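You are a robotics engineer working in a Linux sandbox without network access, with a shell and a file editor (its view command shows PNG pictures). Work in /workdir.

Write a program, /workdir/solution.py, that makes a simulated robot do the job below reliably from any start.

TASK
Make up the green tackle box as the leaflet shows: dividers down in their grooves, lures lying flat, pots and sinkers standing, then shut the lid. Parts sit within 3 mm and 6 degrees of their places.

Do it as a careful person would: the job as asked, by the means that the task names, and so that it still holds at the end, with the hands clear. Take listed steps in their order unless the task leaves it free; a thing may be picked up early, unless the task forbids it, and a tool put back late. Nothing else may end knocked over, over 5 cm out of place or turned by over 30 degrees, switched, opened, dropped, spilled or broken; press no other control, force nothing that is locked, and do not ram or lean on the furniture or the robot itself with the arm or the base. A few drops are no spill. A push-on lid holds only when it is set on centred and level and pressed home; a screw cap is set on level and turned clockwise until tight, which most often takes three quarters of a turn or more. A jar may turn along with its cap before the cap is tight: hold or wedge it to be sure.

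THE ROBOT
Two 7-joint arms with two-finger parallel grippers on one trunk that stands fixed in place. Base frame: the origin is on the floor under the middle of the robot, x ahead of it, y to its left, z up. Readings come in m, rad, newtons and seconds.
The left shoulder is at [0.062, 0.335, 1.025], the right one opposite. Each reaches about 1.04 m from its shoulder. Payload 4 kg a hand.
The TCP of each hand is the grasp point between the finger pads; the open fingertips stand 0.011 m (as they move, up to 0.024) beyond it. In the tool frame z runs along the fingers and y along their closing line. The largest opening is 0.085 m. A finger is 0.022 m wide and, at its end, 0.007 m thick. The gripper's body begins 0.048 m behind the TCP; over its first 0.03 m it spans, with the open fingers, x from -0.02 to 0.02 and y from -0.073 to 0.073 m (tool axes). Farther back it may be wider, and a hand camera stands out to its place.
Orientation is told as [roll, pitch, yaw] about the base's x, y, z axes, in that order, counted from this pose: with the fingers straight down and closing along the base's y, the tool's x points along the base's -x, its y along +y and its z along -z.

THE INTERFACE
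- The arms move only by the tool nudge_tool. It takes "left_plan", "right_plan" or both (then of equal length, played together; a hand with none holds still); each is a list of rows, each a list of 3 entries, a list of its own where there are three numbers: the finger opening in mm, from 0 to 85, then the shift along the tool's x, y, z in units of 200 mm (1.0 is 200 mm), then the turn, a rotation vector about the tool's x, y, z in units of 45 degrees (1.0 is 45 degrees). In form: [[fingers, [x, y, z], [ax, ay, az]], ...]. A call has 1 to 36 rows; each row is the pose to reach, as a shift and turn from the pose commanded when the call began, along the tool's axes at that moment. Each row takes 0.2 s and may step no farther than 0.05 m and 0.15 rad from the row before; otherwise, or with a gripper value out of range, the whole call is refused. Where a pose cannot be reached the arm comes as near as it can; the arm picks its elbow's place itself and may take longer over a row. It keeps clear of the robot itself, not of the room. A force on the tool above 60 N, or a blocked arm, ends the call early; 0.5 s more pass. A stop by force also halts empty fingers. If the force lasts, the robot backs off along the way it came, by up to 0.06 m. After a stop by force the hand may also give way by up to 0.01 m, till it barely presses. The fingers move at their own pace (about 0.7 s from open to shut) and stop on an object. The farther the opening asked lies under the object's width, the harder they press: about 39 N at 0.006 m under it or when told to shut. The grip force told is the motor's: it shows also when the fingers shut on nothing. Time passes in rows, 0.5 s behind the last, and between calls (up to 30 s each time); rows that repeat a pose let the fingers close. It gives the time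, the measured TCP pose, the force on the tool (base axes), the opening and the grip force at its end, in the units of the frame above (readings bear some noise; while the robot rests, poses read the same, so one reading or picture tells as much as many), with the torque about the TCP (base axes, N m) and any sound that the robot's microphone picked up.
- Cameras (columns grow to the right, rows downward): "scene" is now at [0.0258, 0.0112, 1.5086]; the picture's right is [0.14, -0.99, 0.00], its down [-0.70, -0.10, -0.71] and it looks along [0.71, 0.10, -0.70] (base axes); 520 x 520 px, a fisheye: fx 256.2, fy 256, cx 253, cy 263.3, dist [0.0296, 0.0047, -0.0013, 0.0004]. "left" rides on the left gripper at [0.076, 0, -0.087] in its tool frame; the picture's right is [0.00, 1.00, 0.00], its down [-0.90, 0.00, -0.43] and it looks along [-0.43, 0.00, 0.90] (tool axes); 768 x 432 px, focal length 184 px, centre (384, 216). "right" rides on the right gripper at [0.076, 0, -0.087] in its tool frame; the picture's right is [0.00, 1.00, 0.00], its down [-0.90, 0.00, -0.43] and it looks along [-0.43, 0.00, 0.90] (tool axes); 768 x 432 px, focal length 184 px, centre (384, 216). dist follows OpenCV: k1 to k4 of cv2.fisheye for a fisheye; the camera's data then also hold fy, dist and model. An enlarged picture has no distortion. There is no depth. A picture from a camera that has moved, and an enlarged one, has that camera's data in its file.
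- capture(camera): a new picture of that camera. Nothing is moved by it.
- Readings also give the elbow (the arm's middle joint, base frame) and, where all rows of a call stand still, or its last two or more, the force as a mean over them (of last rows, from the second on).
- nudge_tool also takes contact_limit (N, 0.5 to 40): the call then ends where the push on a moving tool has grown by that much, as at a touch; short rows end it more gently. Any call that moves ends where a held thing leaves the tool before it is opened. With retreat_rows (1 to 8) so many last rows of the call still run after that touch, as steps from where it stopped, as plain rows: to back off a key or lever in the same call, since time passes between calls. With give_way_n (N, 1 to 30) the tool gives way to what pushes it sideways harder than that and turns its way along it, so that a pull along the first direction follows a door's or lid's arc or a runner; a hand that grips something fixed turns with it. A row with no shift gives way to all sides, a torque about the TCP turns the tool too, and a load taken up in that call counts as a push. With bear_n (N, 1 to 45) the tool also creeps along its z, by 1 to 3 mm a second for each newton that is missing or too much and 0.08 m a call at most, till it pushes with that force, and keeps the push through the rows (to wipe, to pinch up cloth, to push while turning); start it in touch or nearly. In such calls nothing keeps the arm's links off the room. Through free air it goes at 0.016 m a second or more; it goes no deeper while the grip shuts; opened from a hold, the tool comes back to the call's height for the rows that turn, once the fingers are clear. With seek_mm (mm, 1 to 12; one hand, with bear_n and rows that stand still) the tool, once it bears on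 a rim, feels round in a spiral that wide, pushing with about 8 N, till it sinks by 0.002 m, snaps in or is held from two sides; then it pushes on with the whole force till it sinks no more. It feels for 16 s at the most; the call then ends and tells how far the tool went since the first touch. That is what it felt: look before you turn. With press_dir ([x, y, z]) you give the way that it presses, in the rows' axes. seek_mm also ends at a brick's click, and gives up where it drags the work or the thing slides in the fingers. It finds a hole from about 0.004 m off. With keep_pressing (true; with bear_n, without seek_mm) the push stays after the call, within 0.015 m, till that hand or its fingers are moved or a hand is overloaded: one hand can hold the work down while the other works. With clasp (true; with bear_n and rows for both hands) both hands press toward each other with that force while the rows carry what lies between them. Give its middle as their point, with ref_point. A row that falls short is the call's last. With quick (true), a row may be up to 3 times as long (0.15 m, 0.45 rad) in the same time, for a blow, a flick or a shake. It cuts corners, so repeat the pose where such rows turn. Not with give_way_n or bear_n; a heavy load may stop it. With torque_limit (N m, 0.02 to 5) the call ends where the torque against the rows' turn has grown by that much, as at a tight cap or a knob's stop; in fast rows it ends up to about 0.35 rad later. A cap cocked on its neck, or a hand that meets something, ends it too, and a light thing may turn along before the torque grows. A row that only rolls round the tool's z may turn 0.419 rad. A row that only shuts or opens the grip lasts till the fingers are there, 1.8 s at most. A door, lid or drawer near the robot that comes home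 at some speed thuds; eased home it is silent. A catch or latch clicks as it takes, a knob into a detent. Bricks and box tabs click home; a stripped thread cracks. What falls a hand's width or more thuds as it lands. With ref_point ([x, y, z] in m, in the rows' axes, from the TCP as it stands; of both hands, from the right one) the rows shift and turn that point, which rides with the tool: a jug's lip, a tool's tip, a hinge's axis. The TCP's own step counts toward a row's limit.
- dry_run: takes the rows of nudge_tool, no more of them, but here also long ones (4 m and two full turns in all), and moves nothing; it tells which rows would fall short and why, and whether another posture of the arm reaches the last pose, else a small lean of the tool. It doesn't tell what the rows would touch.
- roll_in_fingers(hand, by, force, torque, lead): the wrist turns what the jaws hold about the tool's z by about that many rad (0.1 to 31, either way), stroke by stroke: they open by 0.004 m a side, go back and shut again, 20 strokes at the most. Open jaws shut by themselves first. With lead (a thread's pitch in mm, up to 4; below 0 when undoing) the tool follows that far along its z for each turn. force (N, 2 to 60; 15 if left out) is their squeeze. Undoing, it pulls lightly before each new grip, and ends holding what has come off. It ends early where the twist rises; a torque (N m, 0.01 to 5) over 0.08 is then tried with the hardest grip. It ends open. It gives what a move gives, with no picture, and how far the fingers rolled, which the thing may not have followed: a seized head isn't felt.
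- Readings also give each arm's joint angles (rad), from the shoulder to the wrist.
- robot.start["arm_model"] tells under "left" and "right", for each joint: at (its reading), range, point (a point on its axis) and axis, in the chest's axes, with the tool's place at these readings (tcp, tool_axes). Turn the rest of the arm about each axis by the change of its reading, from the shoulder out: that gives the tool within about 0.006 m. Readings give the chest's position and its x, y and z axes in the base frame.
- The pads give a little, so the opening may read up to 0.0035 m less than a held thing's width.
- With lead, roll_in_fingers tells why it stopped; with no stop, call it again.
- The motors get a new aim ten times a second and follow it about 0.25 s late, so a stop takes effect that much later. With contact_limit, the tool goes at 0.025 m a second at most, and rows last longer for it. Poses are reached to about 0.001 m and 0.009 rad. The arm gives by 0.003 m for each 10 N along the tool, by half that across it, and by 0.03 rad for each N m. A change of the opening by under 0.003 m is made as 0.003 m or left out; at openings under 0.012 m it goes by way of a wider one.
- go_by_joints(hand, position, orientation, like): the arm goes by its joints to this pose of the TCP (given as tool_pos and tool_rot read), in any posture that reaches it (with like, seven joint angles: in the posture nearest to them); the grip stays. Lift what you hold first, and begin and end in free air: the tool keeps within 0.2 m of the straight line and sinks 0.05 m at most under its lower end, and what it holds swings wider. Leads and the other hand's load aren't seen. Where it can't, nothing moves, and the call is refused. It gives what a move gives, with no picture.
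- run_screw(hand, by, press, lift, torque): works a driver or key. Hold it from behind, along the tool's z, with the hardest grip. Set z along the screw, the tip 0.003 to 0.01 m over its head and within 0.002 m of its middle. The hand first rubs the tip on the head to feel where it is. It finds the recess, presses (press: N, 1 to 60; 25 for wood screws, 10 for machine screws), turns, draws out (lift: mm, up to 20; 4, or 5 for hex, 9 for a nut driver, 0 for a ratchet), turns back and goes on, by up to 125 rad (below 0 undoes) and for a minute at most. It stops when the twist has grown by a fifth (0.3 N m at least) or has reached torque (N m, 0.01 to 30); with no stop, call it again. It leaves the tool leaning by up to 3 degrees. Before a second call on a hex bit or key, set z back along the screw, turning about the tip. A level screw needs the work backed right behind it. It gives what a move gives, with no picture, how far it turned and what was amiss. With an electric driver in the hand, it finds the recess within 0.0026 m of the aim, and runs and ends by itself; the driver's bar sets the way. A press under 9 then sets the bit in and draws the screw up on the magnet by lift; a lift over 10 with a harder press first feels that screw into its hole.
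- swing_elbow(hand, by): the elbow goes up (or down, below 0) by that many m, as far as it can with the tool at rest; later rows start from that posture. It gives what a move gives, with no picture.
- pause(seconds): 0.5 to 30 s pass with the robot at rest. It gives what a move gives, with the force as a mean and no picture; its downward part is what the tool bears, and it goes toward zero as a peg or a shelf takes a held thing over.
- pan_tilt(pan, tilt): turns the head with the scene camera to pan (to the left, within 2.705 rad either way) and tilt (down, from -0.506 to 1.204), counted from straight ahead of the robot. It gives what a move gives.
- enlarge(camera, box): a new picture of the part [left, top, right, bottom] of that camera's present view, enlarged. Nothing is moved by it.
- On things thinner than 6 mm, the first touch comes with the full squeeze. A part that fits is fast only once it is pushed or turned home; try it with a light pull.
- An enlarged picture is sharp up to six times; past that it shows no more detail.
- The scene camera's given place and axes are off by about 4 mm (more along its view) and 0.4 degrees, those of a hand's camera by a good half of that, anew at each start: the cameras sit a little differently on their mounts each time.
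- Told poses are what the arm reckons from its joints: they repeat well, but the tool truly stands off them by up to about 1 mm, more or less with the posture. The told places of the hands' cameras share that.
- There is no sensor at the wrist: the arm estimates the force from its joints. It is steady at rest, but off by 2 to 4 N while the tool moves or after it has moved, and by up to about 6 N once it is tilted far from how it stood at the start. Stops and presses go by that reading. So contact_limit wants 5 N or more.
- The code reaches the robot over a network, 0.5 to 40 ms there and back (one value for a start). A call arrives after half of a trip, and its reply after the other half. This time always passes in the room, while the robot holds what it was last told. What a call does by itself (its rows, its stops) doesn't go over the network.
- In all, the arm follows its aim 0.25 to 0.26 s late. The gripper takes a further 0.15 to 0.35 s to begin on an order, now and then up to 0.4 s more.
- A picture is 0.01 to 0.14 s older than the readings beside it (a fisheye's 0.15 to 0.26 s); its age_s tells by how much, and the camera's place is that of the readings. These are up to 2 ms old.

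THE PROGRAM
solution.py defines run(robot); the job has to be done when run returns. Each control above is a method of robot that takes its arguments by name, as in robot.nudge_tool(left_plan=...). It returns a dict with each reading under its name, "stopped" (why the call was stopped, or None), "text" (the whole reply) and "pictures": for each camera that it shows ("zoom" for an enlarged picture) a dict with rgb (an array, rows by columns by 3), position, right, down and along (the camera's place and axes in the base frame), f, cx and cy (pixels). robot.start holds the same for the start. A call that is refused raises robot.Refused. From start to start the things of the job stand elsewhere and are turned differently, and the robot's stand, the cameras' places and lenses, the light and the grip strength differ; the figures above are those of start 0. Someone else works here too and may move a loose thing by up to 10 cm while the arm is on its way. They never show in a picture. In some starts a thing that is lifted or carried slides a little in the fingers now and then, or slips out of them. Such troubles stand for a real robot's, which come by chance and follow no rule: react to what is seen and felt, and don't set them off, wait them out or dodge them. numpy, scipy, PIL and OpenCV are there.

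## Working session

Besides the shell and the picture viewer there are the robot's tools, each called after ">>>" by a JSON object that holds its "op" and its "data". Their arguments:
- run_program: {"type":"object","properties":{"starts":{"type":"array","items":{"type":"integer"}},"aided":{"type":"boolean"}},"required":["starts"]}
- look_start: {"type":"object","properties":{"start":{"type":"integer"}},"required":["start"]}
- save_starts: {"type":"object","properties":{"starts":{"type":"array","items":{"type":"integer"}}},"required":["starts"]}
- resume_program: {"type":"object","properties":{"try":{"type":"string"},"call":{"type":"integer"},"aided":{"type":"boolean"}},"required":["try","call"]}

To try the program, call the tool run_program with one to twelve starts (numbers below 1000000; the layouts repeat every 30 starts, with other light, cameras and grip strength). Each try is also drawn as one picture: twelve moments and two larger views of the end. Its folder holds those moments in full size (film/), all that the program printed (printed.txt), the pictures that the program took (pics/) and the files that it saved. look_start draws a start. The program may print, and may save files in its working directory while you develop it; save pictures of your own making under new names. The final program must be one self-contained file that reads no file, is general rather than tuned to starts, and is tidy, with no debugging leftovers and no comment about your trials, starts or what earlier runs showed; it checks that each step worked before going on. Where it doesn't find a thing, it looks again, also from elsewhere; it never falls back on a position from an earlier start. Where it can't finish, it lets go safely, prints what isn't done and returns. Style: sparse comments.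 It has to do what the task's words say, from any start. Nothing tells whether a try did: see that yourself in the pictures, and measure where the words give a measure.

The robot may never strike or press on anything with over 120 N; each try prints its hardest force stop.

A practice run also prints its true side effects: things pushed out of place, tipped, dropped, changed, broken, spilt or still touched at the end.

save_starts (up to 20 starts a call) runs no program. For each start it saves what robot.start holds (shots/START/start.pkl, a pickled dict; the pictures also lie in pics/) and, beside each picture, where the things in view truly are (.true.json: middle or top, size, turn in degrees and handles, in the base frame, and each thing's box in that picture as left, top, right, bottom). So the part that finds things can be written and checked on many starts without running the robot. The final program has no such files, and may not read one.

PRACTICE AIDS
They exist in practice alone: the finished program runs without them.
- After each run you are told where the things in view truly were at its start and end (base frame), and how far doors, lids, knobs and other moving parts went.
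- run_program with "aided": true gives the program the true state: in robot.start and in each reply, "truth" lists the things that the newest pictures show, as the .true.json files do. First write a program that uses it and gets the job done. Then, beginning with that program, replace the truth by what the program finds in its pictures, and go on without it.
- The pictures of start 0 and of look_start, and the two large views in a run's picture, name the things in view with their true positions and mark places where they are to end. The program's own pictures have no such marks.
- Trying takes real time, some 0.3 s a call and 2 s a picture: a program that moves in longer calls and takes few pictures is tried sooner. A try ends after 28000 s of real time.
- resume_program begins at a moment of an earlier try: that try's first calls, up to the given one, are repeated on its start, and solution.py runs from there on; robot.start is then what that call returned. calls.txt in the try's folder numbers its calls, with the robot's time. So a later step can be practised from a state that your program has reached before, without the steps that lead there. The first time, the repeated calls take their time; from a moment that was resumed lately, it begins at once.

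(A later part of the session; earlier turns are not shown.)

```bash
cd /workdir; sed -n 1,400p src/f_job.py
```

```text
# ---------------------------------------------------------------- looking about

class Stuck(Exception):
    """The job can't be taken any further."""


class Scout:
    """Moves the hand that is at work about the table, and keeps the world up to date."""

    def __init__(self, robot):
        self.rig, self.world = Rig(robot), World()
        self.planner = Planner(self.rig, self.world)
        self.hand, self.held, self.exit = "left", None, None
        self.doubts, self.hints, self.faces, self.tries = [], [], {}, Counter()
        self.box_in_doubt, self.box_measured = False, False

    def tool(self):
        return self.rig.tool(self.hand)

    def load(self):
        return [placed(self.held.T, self.held.kind.body)] if self.held else []

    def travel(self, hand, goal, opening=None):
        if hand != self.hand:
            self.park()
            self.hand = hand
        if opening not in (None, self.rig.asked[hand]):
            if not self.planner.may_grip(hand, opening):
                self.park()
            self.rig.grip(hand, opening)
        if np.abs(goal - self.rig.joints(hand)).max() > 0.01:
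            try:
                for q in [goal] if self.world.box is None else self.planner.route(hand, goal, self.load()):
                    self.rig.swing(hand, q)
            except Blocked:
                self.planner.shunned[hand].append(goal)
                raise

    def park(self):
        self.travel(self.hand, np.append(PARKED[:6], np.clip(self.rig.joints(self.hand)[6], -1.6, 1.6)))

    def calibrate(self, hand):
        """Finds the mount of a hand's camera, against other backgrounds if the fingers don't stand out."""
        found, q = [], self.rig.joints(hand)
        self.rig.swing(hand, PARKED + [q[0], 0, q[0], 0, 0, 0, q[6]])  # the elbow rises in its own plane, off the wall
        for roll in (np.clip(q[6], -1.6, 1.6), 0, 1.6, -1.6):
            self.travel(hand, np.append(PARKED[:6], roll))
            found.append(self.rig.calibrate(hand))
            if found[-1][0] > 0.8:
                break
        quality, self.rig.mounts[hand] = max(found, key=lambda f: f[0])
        if quality < 0.55:
            raise Stuck(f"the {hand} camera doesn't show the fingers")

    def scan(self, camera):
        """A map of the table by the head's camera, or by that of a hand held high over it."""
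        tiles = [(np.array([x, y, TABLE]), half) for x, half in ((0.38, 64), (0.72, 56)) for y in (0.36, 0, -0.36)]
        if camera == "scene":
            return Scan([self.rig.overlook(place, half) for place, half in tiles])
        above = pose((0.42, 0.17 if camera == "left" else -0.17, 1.17), DOWN)
        self.travel(camera, self.rig.chains[camera].solve(above[None], 0.0)[0][0])
        scan = Scan([self.rig.look(camera, place + corners((-200, 200), (-210, 210), 0)) for place, _ in tiles])
        scan.cover(scan.views[0].blockers[:10], 3)
        return scan

    def survey(self):
        self.park()
        for camera in ("scene",) + HANDS:
            if self.take_stock(self.scan(camera)) and self.world.rack is not None:
                return
        if self.world.box is None:
            raise Trouble("the box is not in sight")

    def take_stock(self, scan):
        world = self.world
        if world.front is None:
            world.front, world.wall = scan.table_edges()
        scan.free &= (scan.points[..., 0] > world.front) & (scan.points[..., 1] < world.wall - 0.01)
        world.cards = world.cards or scan.cards()
        scan.free &= scan.points[..., 0] < world.back()
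        for card in world.cards:
            scan.cover(placed(card, CARD_BODY), 3)
        box, lid = scan.box(world.box)
        if box is None:
            return False
        if world.box is None:
            world.box, world.lid = box, lid
        if np.any(np.array(apart(box, world.box)) > [0.011, 2.5 * DEG]) or abs(lid - world.lid) > 15 * DEG:
            world.move_box(box)
            world.lid, self.box_in_doubt, self.box_measured = lid, bool(world.packed), False
        scan.cover(placed(box, BOX_OUTSIDE), 3)
        scan.cover(placed(lid_pose(box, lid), LID_OPAQUE), 2)
        rack = scan.rack()
        if rack is not None and (world.rack is None or np.linalg.norm((rack - world.rack)[:3, 3]) > 0.03):
            world.move_rack(None)
            world.rack = rack
            world.loose += [Thing(DIVIDER, rack @ slot) for slot in RACK_SLOTS if world.missing()[DIVIDER] == len(RACK_SLOTS)]
        if world.rack is not None:
            scan.cover(placed(world.rack, block((-98, 98), (-28, 28), (0, 36))), 3)
        world.loose = [thing for thing in world.loose if thing.sure or world.racked(thing)]
        for thing in world.loose:
            scan.cover(placed(thing.T, thing.kind.body), 9)
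        for kind in KINDS:
            world.loose += scan.things(kind, world.missing()[kind], self.doubts)
        return True

    def see(self, thing, reach, spin):
        """Measures a loose thing with the hand's camera; forgets it if it isn't there."""
        world, view = self.world, self.rig.look(self.hand, thing.around(reach + 6 * MM))
        T, thing.quality = refit(thing, [view], reach, spin, [world.screens(thing)])
        if thing.quality < (0.3 if thing.kind.form == "lure" or not thing.upright else 0.4):
            world.loose.remove(thing)
            self.doubts.append(thing)
            self.suspect(thing.place)
            raise Trouble(f"the {thing.kind.name} isn't where it was")
        for other in world.loose if not thing.sure and not world.racked(thing) else ():
            if not other.sure and not world.racked(other) and other is not thing and apart(other.T, T)[0] < 0.1:
                other.T = shifted(other.T, (T - thing.T)[:3, 3])
        thing.T, thing.sure = T, True
        return view

    def see_roll(self, lure, reach, spin):
        """How far a lure is rolled off its flat. Where its eye doesn't show, that is far."""
        view = self.see(lure, reach, spin)
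        roll = find_roll(lure, view)
        roll = -28 * DEG if roll is None else np.clip(roll, -28 * DEG, 28 * DEG)
        lure.rolled = not -8 * DEG < roll < 9 * DEG
        return roll

    def see_box(self, reach, views=None):
        world = self.world
        views = views or [self.rig.look(self.hand, apply(world.box, corners((-130, 130), (-68, 68), RIM)))]
        T, quality = fit(world.box, [(view, BOX_SHAPE) for view in views],
                         shifts(reach, X, Y) + shifts(2 * MM, Z) + turns(6 * reach, Z),
                         [placed(self.tool(), blocks) for blocks in self.load()])
        if quality < 0.35 or abs(T[2, 3] - TABLE) > 5 * MM:
            raise Trouble("the box isn't where it was")
        moved, self.box_measured = self.box_measured and apart(T, world.box)[0] > 6 * MM, True
        world.move_box(T)
        if moved:
            self.box_in_doubt = bool(world.packed)
            raise Trouble("the box has moved")

    def see_rack(self):
        world = self.world
        view = self.rig.look(self.hand, apply(world.rack, corners((-120, 120), (-45, 45), 16)))
        dividers = [(apply(inverse(world.rack) @ thing.T, cloud), cue)
                    for thing in filter(world.racked, world.loose) for cloud, cue in DIVIDER.shape[:1]]
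        T, quality = fit(world.rack, [(view, RACK_SHAPE + dividers)], shifts(18 * MM, X, Y) + turns(5 * DEG, Z))
        world.move_rack(T if quality > 0.3 else None)
        if world.rack is None:
            raise Trouble("the rack isn't where it was")

    def see_lid(self, angles):
        world = self.world
        view = self.rig.look(self.hand, np.vstack([apply(lid_pose(world.box, angle), corners((-130, 130), (-135, 0), 0))
                                                   for angle in angles]))
        angle, quality = find_lid(world.box, [view], angles)
        if quality > 0.25:
            world.lid = angle

    def suspect(self, place):
        """Notes a place where something may have come to lie."""
        self.hints.append(np.append(place[:2], TABLE + 0.01))
        self.box_in_doubt |= self.world.off_box(place) < 0.08

    def look_round(self, place, region, distance=0.1):
        """Pictures of a region from four sides."""
        hand, postures = self.planner.lookout(place, distance)
        views = []
        for q in postures[::-1] if hand and self.rig.joints(hand)[6] > 0 else postures:
            self.travel(hand, q, 85)
            views.append(self.rig.look(hand, region))
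        return views

    def puzzling(self, thing):
        """Whether it takes a close look to tell which way up a thing is."""
        return not thing.upright or thing.kind in self.faces or thing.kind is DIVIDER and not self.world.racked(thing)

    def vague(self):
        """The things that a survey didn't show well enough."""
        return [thing for thing in self.world.loose
                if not (thing.sure or self.world.racked(thing)) and (thing.quality < 0.6 or self.puzzling(thing))]

    def pick_out(self, views, place):
        """Adds what is missing or vague, as far as the pictures show it; what isn't in a seat gets a closer look."""
        world, guesses = self.world, self.vague()
        world.loose = [thing for thing in world.loose if thing not in guesses]

        def credible(thing):
            return sum(other.kind is thing.kind and np.linalg.norm(other.place - thing.place) < 4 * MM for other in self.doubts) < 3

        while found := [thing for kind in world.missing()
                        for thing in list(filter(credible, locate(kind, views, place, 0.17, world)))[:1]]:
            thing = max(found, key=lambda thing: thing.quality)
            if thing.quality < 0.7 or self.puzzling(thing):
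                thing = self.examine(thing, views)
            if thing:
                world.loose.append(thing)
        for guess in guesses:
            if world.missing()[guess.kind] and all(np.linalg.norm(guess.place - thing.place) > 0.02 for thing in world.things()):
                world.loose.append(guess)

    def examine(self, thing, views):
        """The thing as it lies by close pictures from all round, or None if it isn't there."""
        close = self.look_round(thing.place, thing.around(0.02), 0.07)
        if not close and thing.quality > 0.5:
            return thing
        views = (views[-4:] if self.world.veiled(thing.place) else []) + [self.rig.look(self.hand, thing.around(0.13))]
        for again in locate(thing.kind, close + views, thing.place, 0.024, self.world) if close else ():
            if again.kind is DIVIDER:
                again.T = righted(again, close, [self.world.screens()])
            if again.kind.form == "lure":
                again.flipped = self.wrong_side(again, close)
            return again
        self.doubts += [thing] * 3

    def wrong_side(self, lure, views):
        """Whether a lure shows no eye on top, or another pattern than it did at first."""
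        if self.world.off_box(lure.place) > 0 and not any(shows_eye(lure, view) for view in views):
            return True
        patterns = [speckles(lure, view, self.world.screens()) for view in views]
        matches = [likeness(known, pattern) for known in self.faces.get(lure.kind, ()) for pattern in patterns]
        return np.isfinite(matches).any() and np.nanmax(matches) < 0.36

    def confirm(self, thing):
        """Takes a close look at a thing that the survey didn't show well."""
        self.world.loose.remove(thing)
        thing = self.examine(thing, [])
        if thing is None:
            return self.survey()
        thing.sure = True
        self.world.loose.append(thing)

    def search(self, place):
        views = self.look_round(place, place + corners((-120, 120), (-120, 120), 0))
        if views:
            self.pick_out(views, place)
        for thing in self.world.strays():
            self.book(thing)

    def inspect(self):
        """Checks every part in the box, and finds what has strayed into it."""
        world = self.world
        middle = apply(world.box, 0.02 * Z)
        views = self.look_round(middle, apply(world.box, corners((-150, 150), (-90, 90), (0, RIM))))
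        if not views:
            raise Stuck("the box is out of reach")
        self.see_box(14 * MM, views)
        world.loose = [thing for thing in world.loose if thing not in world.strays()]
        for slot in list(world.packed):
            part = world.unpack(slot)
            screens = [world.screens(part)]
            T, part.quality = refit(part, views, 5 * MM, 6 * DEG, screens, 4 * MM * (part.kind is DIVIDER))
            if part.quality > (0.4 if part.kind.form == "lure" else 0.58):
                part.T = part.T if part.kind.form == "lure" and np.all(np.array(apart(T, part.T)) < [3 * MM, 4 * DEG]) else T
            elif share_in_view(part, views, screens) > 0.3:
                world.loose.remove(part)
                self.hints.append(part.place)
        self.pick_out(views, middle)
        for thing in world.strays():
            self.book(thing)
        self.box_in_doubt = False

    def book(self, thing, tries=0):
        """Counts a thing as packed if it sits in a seat; the more tries it has taken, the less is asked."""
        slot, seat = self.world.seating(thing)
        off, askew = apart(seat, thing.T)
        if thing.kind is DIVIDER:  # its grooves hold it sideways, and it can't sit too low
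            x, _, z = (inverse(seat) @ thing.T)[:3, 3]
            off = np.hypot(x, max(z, 0)) if off < 6 * MM else off
        tries = max(tries, self.tries["pack", slot], self.tries["check", None])
        slack = np.interp(tries, [2, 5, 9], [2.2, 3, 6]) + (thing.kind is DIVIDER)
        if off < slack * MM and askew < 2 * slack * DEG and not (thing.rolled or thing.flipped):
            self.world.pack(thing, slot)
        return thing not in self.world.loose


# ---------------------------------------------------------------- handling things

class Handler(Scout):
    """Takes things and puts them down, rolls lures flat, draws the box and shuts it."""

    def __init__(self, robot):
        super().__init__(robot)
        self.hold, self.grasp, self.drawn = None, None, np.zeros(3)

    def enter(self, stance):
        self.travel(stance.hand, stance.q, None if self.held else stance.opening)
        self.exit = self.tool()[:3, 3], unit(stance.lift)

    def leave(self):
        if self.exit:
            (place, way), self.exit = self.exit, None
            left = (place - self.tool()[:3, 3]) @ way
            for length, stride in ((min(left, 0.025), 0.008), (left - 0.025, 0.02)):
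                if length > MM:
                    self.rig.nudge(self.hand, length * way, stride)

    def pinch(self, T, stance):
        """Goes in from close by and shuts the fingers on what is at T."""
        rig, hand, hold = self.rig, self.hand, stance.hold
        hold.price += 1.5  # stays on a hold that fails
        rig.settle(hand, shifted(T @ hold.tool, 0.3 * stance.lift), 0.6 * MM)
        rig.approach(hand, T @ hold.tool, 0.008)
        rig.settle(hand, T @ hold.tool, 0.5 * MM)
        asked = max(0, hold.width - hold.squeeze)
        if not asked + 0.5 + hold.squeeze / 8 < rig.grip(hand, asked) < hold.width + 4:
            rig.grip(hand, stance.opening)
            raise Trouble("the fingers didn't get the hold they were after")
        hold.price -= 1.5

    def take(self, thing, stance):
        """Lifts a thing, unless the close look calls for another plan."""
        thing.T = stance.T
        self.enter(stance)
        if self.world.racked(thing):
            self.see_rack()
        self.note_face(thing, self.see(thing, (8 if thing.sure or self.world.racked(thing) else 22) * MM, 15 * DEG))
        if not self.planner.fits(thing, stance):
            return self.count("look", thing.kind, 12)
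        self.rig.approach(self.hand, shifted(thing.T @ stance.hold.tool, 0.35 * stance.lift))
        self.note_face(thing, self.see(thing, 3 * MM, 3 * DEG))
        thing.sure = False
        self.pinch(thing.T, stance)
        self.world.loose.remove(thing)
        self.held, self.hold = Thing(thing.kind, inverse(self.tool()) @ thing.T), stance.hold
        self.grasp, self.held.flipped = self.rig.width(self.hand), thing.flipped
        self.leave()

    def note_face(self, thing, view):
        """Keeps the first pictures of a lure's upper side, to know it by after a fall."""
        if thing.kind.form == "lure" and thing.fit and len(self.faces.setdefault(thing.kind, [])) < 3 and shows_eye(thing, view):
            self.faces[thing.kind].append(speckles(thing, view, self.world.screens(thing)))

    def count(self, what, which, most):
        self.tries[what, which] += 1
        if self.tries[what, which] > most:
            raise Stuck(f"too many tries to {what}")

    def holding(self):
        return self.held is not None and self.rig.width(self.hand) > self.rig.asked[self.hand] + 0.5 + self.hold.squeeze / 8

    def put(self, stance):
        rig, world, hand, held = self.rig, self.world, self.hand, self.held
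        boxed, local = world.off_box(stance.T[:3, 3]) < 0, inverse(world.box) @ stance.T
        drop = boxed * stance.hold.drop

        def goal(above):
            return shifted(world.box @ local if boxed else stance.T, above * Z) @ inverse(held.T)

        self.enter(stance)
        if boxed:
            self.see_box(14 * MM)
            rig.approach(hand, goal(0.037 - drop))
            self.see_box(2 * MM)
            if abs(rig.width(hand) - self.grasp) > 0.9:
                raise Trouble(f"the {held.kind.name} has shifted in the fingers")
        rig.settle(hand, goal(0.035 - drop if boxed else 0.016))
        touched = rig.slide(hand, goal(-0.5 * MM if boxed else -3 * MM), 0.008, touch=7)
        short = self.tool()[2, 3] - goal(0)[2, 3]
        if touched and boxed and short > (5 if held.kind is SINKER else 20) * MM:
            self.box_in_doubt = True
            raise Trouble(f"something is in the {held.kind.name}'s way")
        self.box_in_doubt |= boxed and short > 2 * MM
        if not self.holding():
            raise Trouble(f"the {held.kind.name} has slipped")
        thing = Thing(held.kind, goal(-drop) @ held.T, sure=not held.flipped)
        self.held = None
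        world.loose.append(thing)
        rig.grip(hand, stance.opening)
        self.leave()
        if thing.sure:
            self.verify(thing)

    def carry(self, move):
        self.take(move.thing, move.pick)
        if self.held:
            self.put(move.put)

    def shove(self, thing, stance, way=None):
        """Pinches a thing and slides it along a way on the table or, with none given, to its seat."""
        rig, hand, thing.T = self.rig, stance.hand, stance.T
        self.enter(stance)
        self.see_box(14 * MM) if way is None else self.see(thing, 8 * MM, 15 * DEG)
        rig.approach(hand, shifted(thing.T @ stance.hold.tool, 0.35 * stance.lift))
        if way is None:
            self.see_box(2 * MM)
        self.see(thing, 4 * MM, 6 * DEG)
        if self.planner.fits(thing, stance):
            self.pinch(thing.T, stance)
            thing.T = self.world.seating(thing)[1] if way is None else shifted(thing.T, way)
            try:
                rig.approach(hand, thing.T @ stance.hold.tool, 3 * MM)
                rig.settle(hand, thing.T @ stance.hold.tool, 0.5 * MM)
            finally:
                rig.grip(hand, stance.opening)
        self.leave()
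```

```bash
cd /workdir; sed -n 400,800p src/f_job.py
```

```text
        self.leave()
        self.verify(thing)

    def verify(self, thing):
        """Measures a thing that has just been let go."""
        boxed = self.world.off_box(thing.place) < 0
        if boxed:
            self.see_box(3 * MM)
        (self.see_roll if thing.kind.form == "lure" else self.see)(thing, (6 if boxed else 12) * MM, 12 * DEG)
        self.box_in_doubt |= boxed and thing.kind.round and thing.quality < 0.6
        self.book(thing)

    def set_down(self):
        """Puts the held thing on the table, where it can be taken anew."""
        here, fixed = copy.copy(self.held), self.world.obstacles()
        here.T = self.tool() @ here.T
        for targets in self.planner.rests(here):
            stance = self.planner.puts(here.kind, self.hold, targets, fixed).get(self.hand)
            if stance:
                return self.put(stance)
        raise Stuck(f"no room to put the {here.kind.name} down")

    def flatten(self, lure):
        """Rolls a lure onto its flat under the shut fingertips, if need be; tells whether it was."""
        rig, height = self.rig, lure.kind.height
        stance = self.planner.touch(lure.T, fingertips((10, 0, height / MM), (180, 150, 210)), 0, lure)
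        if stance is None:
            lure.rolled = False
            return False
        hand = stance.hand

        def tips(above):
            return shifted(lure.T @ stance.hold.tool, above * Z)

        def hover():
            if self.world.off_box(lure.place) < 0:
                self.see_box(14 * MM)
            self.see(lure, 14 * MM, 15 * DEG)
            return lure.T

        self.enter(stance)
        before = hover()
        for stroke in range(7):
            rig.approach(hand, tips(14 * MM))
            roll = self.see_roll(lure, 5 * MM, 4 * DEG)
            if not lure.rolled or stroke == 6:
                break
            rig.settle(hand, tips(8 * MM), 0.6 * MM)
            rig.slide(hand, tips(-5 * MM), 0.003, touch=5)
            rig.nudge(hand, -0.8 * MM * Z)
            gone = 0
            if stroke % 3 == 2 and roll <= -28 * DEG:
                roll = -roll
            for _ in range(3):
                way = np.clip(gone + (roll + DEG) * height, -9 * MM, 9 * MM) - gone
                rig.nudge(hand, way * lure.T[:3, 1], 2 * MM)
                lure.T, gone = shifted(lure.T, way / 2 * lure.T[:3, 1]), gone + way
                roll = self.see_roll(lure, 5 * MM, 4 * DEG)
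                if abs(roll + DEG) < 1.2 * DEG or abs(gone) > 8.9 * MM:
                    break
            rig.nudge(hand, 4 * MM * Z, MM)
        lure.rolled = False
        self.leave()
        lure.T = hover() if stroke else before
        return stroke > 0

    def coax(self, thing, stance, way):
        """Draws a thing along under the shut fingertips, then finds it again."""
        rig, hand, before = self.rig, stance.hand, thing.place
        self.enter(stance)
        if self.world.off_box(before) < 0:
            self.see_box(14 * MM)
        self.see(thing, 5 * MM, 8 * DEG)
        tips = shifted(stance.T @ stance.hold.tool, thing.place - before)
        self.world.loose.remove(thing)
        self.suspect(thing.place + way / 2)
        rig.settle(hand, shifted(tips, 0.025 * Z), 0.6 * MM)
        if rig.slide(hand, shifted(tips, -8 * MM * Z), 4 * MM, touch=5):
            rig.nudge(hand, way, 3 * MM, touch=12)
        rig.nudge(hand, 5 * MM * Z, 2 * MM)
        self.leave()

    def draw_box(self, by):
        stance = self.planner.touch(self.world.box, wall_holds(), 8)
        if stance is None:
            raise Stuck("the box is out of reach")
        self.enter(stance)
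        self.see_box(14 * MM)
        self.rig.approach(self.hand, shifted(self.world.box @ stance.hold.tool, 0.35 * stance.lift))
        self.see_box(2 * MM)
        self.pinch(self.world.box, stance)
        try:
            self.rig.approach(self.hand, shifted(self.tool(), by), 4 * MM)
        finally:
            self.rig.grip(self.hand, stance.opening)
        self.world.move_box(shifted(self.world.box, by))
        self.drawn, self.box_measured = self.drawn + by, False
        self.leave()
        self.survey()

    def lower_lid(self, hand, q, style):
        rig, world = self.rig, self.world
        self.travel(hand, q, LID_OPENING)
        self.see_box(14 * MM)
        self.see_lid([world.lid])
        path = lid_path(world.box, world.lid, *style)
        self.exit = self.tool()[:3, 3], Z
        rig.approach(hand, shifted(path[0], 0.03 * Z))
        rig.approach(hand, path[0], 0.008)
        rig.follow(hand, path[1:])
        rig.nudge(hand, -0.012 * world.box[:3, 1], 2 * MM)
        self.exit = self.tool()[:3, 3] + 0.08 * Z, Z
        self.leave()
        self.see_lid([3 * DEG, world.lid])

    def latch(self):
        """Presses the lid's edge down until it stays there; tells whether it does. A jolt would roll the lures."""
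        stance = self.planner.touch(self.world.box, fingertips((0, -55, 48), range(0, 360, 90)), 0)
        if stance is None:
            raise Stuck("the lid's catch is out of reach")
        rig, hand, above = self.rig, stance.hand, self.world.box @ stance.hold.tool

        def feel():
            rig.approach(hand, above)
            if not rig.slide(hand, shifted(above, -0.02 * Z), 0.6 * MM, touch=5):
                raise Trouble("the lid isn't where it was")
            return 48 + (self.tool() - above)[2, 3] / MM

        self.enter(stance)
        ajar = feel()
        for _ in range(60):
            if "click" in rig.now["text"] or rig.now[hand + "_force"][2] > 46:
                break
            rig.nudge(hand, -MM * Z, 0.6 * MM)
        rig.nudge(hand, 0.014 * Z, MM)
        shut = feel() < max(39, ajar - 2)
        rig.nudge(hand, 5 * MM * Z, MM)
        self.leave()
        return shut


# ---------------------------------------------------------------- the job

LEEWAY = 0.046


class Job(Handler):
    """Chooses each next step from what is known of the table."""

    def __init__(self, robot):
        super().__init__(robot)
        self.order = list(range(len(LEAFLET)))
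        self.places, self.prepared, self.checked, self.shut = [], False, False, False

    def run(self):
        for hand in HANDS:
            self.calibrate(hand)
        upset = True
        while not self.shut:
            try:
                if upset:
                    self.regroup()
                upset = False
                self.step()
            except Trouble as trouble:
                print(f"Looking again: {trouble}")
                self.count("get on", None, 40)
                upset = True

    def regroup(self):
        if self.held:
            self.rig.grip(self.hand, self.rig.asked[self.hand])
            if not self.holding():
                self.held = None
                self.suspect(self.tool()[:3, 3])
                self.hold.price += 2 * (self.tries["slip", self.hold] > 0)
                self.tries["slip", self.hold] += 1
        self.checked = False
        self.leave()
        self.survey()

    def step(self):
        world = self.world
        rolled = [thing for thing in world.loose if thing.rolled]
        flipped = [thing for thing in world.loose if thing.flipped and thing.tilt < 15 * DEG and thing not in world.strays()]
        likely = [thing for thing in self.vague() if not self.hints or apart(pose(self.hints[-1]), thing.T)[0] < 0.15]
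        if not world.missing() and not self.vague():
            self.hints, self.places = [], []
        if self.held:
            self.set_down()
        elif world.lid < 20 * DEG:
            self.finish()
        elif self.box_in_doubt:
            self.inspect()
        elif likely:
            self.count("make things out", None, 40)
            self.confirm(likely[0])
        elif flipped:
            self.turn_over(flipped[0])
        elif rolled:
            self.count("flatten", rolled[0].kind, 10)
            self.flatten(rolled[0])
            self.book(rolled[0])
        elif world.strays() and not self.hints:
            self.clear(max(world.strays(), key=lambda thing: thing.place[2]))
        elif world.missing() or self.vague():
            self.hunt()
        elif not self.prepared:
            self.prepare()
        elif world.due():
            self.pack()
        elif np.linalg.norm(self.drawn) > LEEWAY:
            self.draw_box(-self.drawn)
        elif not self.checked:
            self.check()
        else:
            self.count("shut the lid", None, 5)
            way = self.planner.lid_way()
            self.lower_lid(*way) if way else self.make_room(Planner.lid_way, -X)

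    def prepare(self):
        """While the box is empty, draws it a little, if that frees what lies under its lid or brings it into reach."""
        world = self.world
        covered = [thing for thing in world.loose if world.off_box(thing.place) < 0.17 and not self.planner.gets(thing)]
        self.prepared = True
        toward = unit((world.box[:3, 3] - covered[0].place) * [1, 1, 0]) if covered else -X
        if covered or not self.planner.reaches_all():
            with contextlib.suppress(Stuck):
                self.make_room(lambda planner: all(map(planner.gets, covered)) and planner.reaches_all(), toward, LEEWAY)

    def open_slots(self):
        """The slots that may be filled now."""
        stage = next((stage for stage in STAGES if set(stage) - set(self.world.packed)), ())
        return [slot for slot in self.order if slot in stage and slot not in self.world.packed]

    def fill(self, move, slot):
        self.count("pack", slot, 10)
        self.checked = False
        self.carry(move)

    def pack(self):
        world, planner, slots = self.world, self.planner, self.open_slots()
        reached = list(filter(planner.reaches, slots))
        if not reached:
            return self.make_room(lambda planner: planner.reaches(slots[0]), -X)
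        for slot in reached:
            things = [thing for thing in world.loose if thing.kind is LEAFLET[slot][0]]
            if move := cheapest(planner.pack(thing, slot) for thing in things):
                return self.fill(move, slot)
            if self.tries["relay", slot] < 6 and (move := next(filter(None, map(planner.relay, things)), None)):
                self.tries["relay", slot] += 1
                return self.carry(move)
            self.order.append(self.order.pop(self.order.index(slot)))
        self.fetch(things[0])

    def make_room(self, helps, toward, most=0.15):
        """Draws the box to a place where the next step can be done."""
        self.count("make room", None, 6)
        for T in self.planner.box_places(toward, most):
            if helps(self.planner.supposing(box=T)):
                return self.draw_box((T - self.world.box)[:3, 3])
        raise Stuck("the next step is out of reach")

    def clear(self, stray):
        """Moves a stray to its seat or out of the box; what keeps the fingers from it comes out first."""
        world, planner = self.world, self.planner
        slot, seat = world.seating(stray)
        off, askew = apart(seat, stray.T)
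        near = stray.fit and stray.kind is not DIVIDER and off < 0.024 and askew < 40 * DEG and not hidden(
            apply(seat, stray.kind.middle), stray.place[None], world.parts(stray))[0]
        self.checked = False
        if near and stray.kind.form == "lure" and stray.rolled is None:
            self.flatten(stray)
            return self.book(stray)
        stance = near and self.tries["pack", slot] < 6 and planner.shove(stray, seat)
        if stance:
            self.count("pack", slot, 10)
            return self.shove(stray, stance)
        move = (near or slot in self.open_slots()) and planner.pack(stray, slot)
        if move:
            return self.fill(move, slot)
        if near and self.tries["pack", slot] < 5 and self.book(stray, 5):
            self.tries["pack", slot] = 5
            return
        self.count("clear the box", None, 40)
        self.box_in_doubt = True
        move = next(filter(None, map(planner.relay, [stray] + [thing for thing in world.strays() if thing is not stray])), None)
        if move:
            return self.carry(move)
        by = (seat - stray.T)[:3, 3] * [1, 1, 0] if near else world.to_open(stray)
        stroke = np.linalg.norm(by) > 2 * MM and self.tries["coax", stray.kind] % 6 < 5 and planner.stroke(stray, by)
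        self.tries["coax", stray.kind] += 1
        if stroke:
            return self.coax(stray, *stroke)
        row = np.sign(apply(inverse(world.box), stray.place)[1])
        for slot in sorted(world.packed, key=lambda slot: np.linalg.norm(world.part(slot).place - stray.place) + (LEAFLET[slot][1] != row)):
            part = world.unpack(slot)
            move = planner.relay(part) if np.linalg.norm(part.place - stray.place) < 0.08 else None
            if move:
                return self.carry(move)
            self.book(part)
        if not self.tries["coax", stray.kind] % 6 == 0:
            raise Stuck(f"the {stray.kind.name} can't be got out of the box")

    def turn_over(self, lure):
        """A lure on its edge is rolled flat and looked at again; one on its wrong side is turned over."""
        self.tries["turn over", lure.kind] += 1
        if self.tries["turn over", lure.kind] > 12:
            lure.flipped = False
        elif lure.rolled is None:
            lure.sure = not self.flatten(lure)
        elif move := self.planner.overturn(lure):
            self.carry(move)
        else:
            self.fetch(lure)

    def fetch(self, thing):
        """Gets a thing that can't be taken as it should be into the open: by hand, or by drawing the box away."""
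        planner = self.planner
        self.count("get at a part", thing.kind, 16)
        if move := planner.relay(thing):
            return self.carry(move)
        for way in planner.ways_out(thing) if not self.world.racked(thing) and self.tries["get at a part", thing.kind] % 4 else ():
            if stance := thing.upright and thing.kind is not DIVIDER and planner.shove(thing, shifted(thing.T, way)):
                return self.shove(thing, stance, way)
            if stroke := planner.stroke(thing, way):
                return self.coax(thing, *stroke)
        self.make_room(lambda planner: planner.relay(thing), unit(self.world.box[:3, 3] - thing.place))

    def hunt(self):
        """Looks for what is missing: where it was lost, in and behind the box, in the rack, then all over."""
        world = self.world
        if self.hints:
            self.places.insert(0, self.hints.pop())
        if not self.places:
            self.count("find everything", None, 3)
            self.box_in_doubt, self.doubts = True, []
            self.places = [*([world.rack[:3, 3]] if world.rack is not None and world.missing()[DIVIDER] else []),
                           *apply(world.box, corners((-70, 70), 170, 10)),
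                           *grid(np.arange(world.front + 0.09, 0.8, 0.19), np.arange(world.wall - 0.1, -0.65, -0.2), [TABLE + 0.01])]
        else:
            self.search(self.places.pop(0))

    def check(self):
        """The last look into the box, with a close one at each lure."""
        self.count("check", None, 12)
        self.inspect()
        self.checked = not self.world.due()
        for slot in [slot for slot in self.world.packed if LEAFLET[slot][0].form == "lure"] * self.checked:
            lying, lure = self.world.packed[slot], self.world.unpack(slot)
            if self.flatten(lure):
                self.checked &= self.tries["check", None] > 6
                self.book(lure)
            else:
                lure.T = self.world.box @ lying
                self.world.pack(lure, slot)

    def finish(self):
        for thing in self.world.strays():
            self.book(thing)
        if self.world.due():
            raise Stuck("the lid has fallen shut")
        self.count("latch the lid", None, 3)
        self.shut = self.latch()

    def withdraw(self):
        """Lets go of whatever is held, low over the table, and takes the hands away."""
        for action in (self.leave, lambda: self.held and self.set_down(), self.leave, self.park):
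            try:
                action()
            except (Trouble, Stuck) as trouble:
                print(f"While withdrawing: {trouble}")


def run(robot):
    job = Job(robot)
    try:
        job.run()
    except (Stuck, Trouble) as reason:
        left = [LEAFLET[slot][0].name for slot in job.world.due()] + ["shutting the lid"]
        print(f"Stopped: {reason}. Not done: {', '.join(left)}.")
    job.withdraw()
    if job.shut:
        print("The tackle box is made up and shut.")
```

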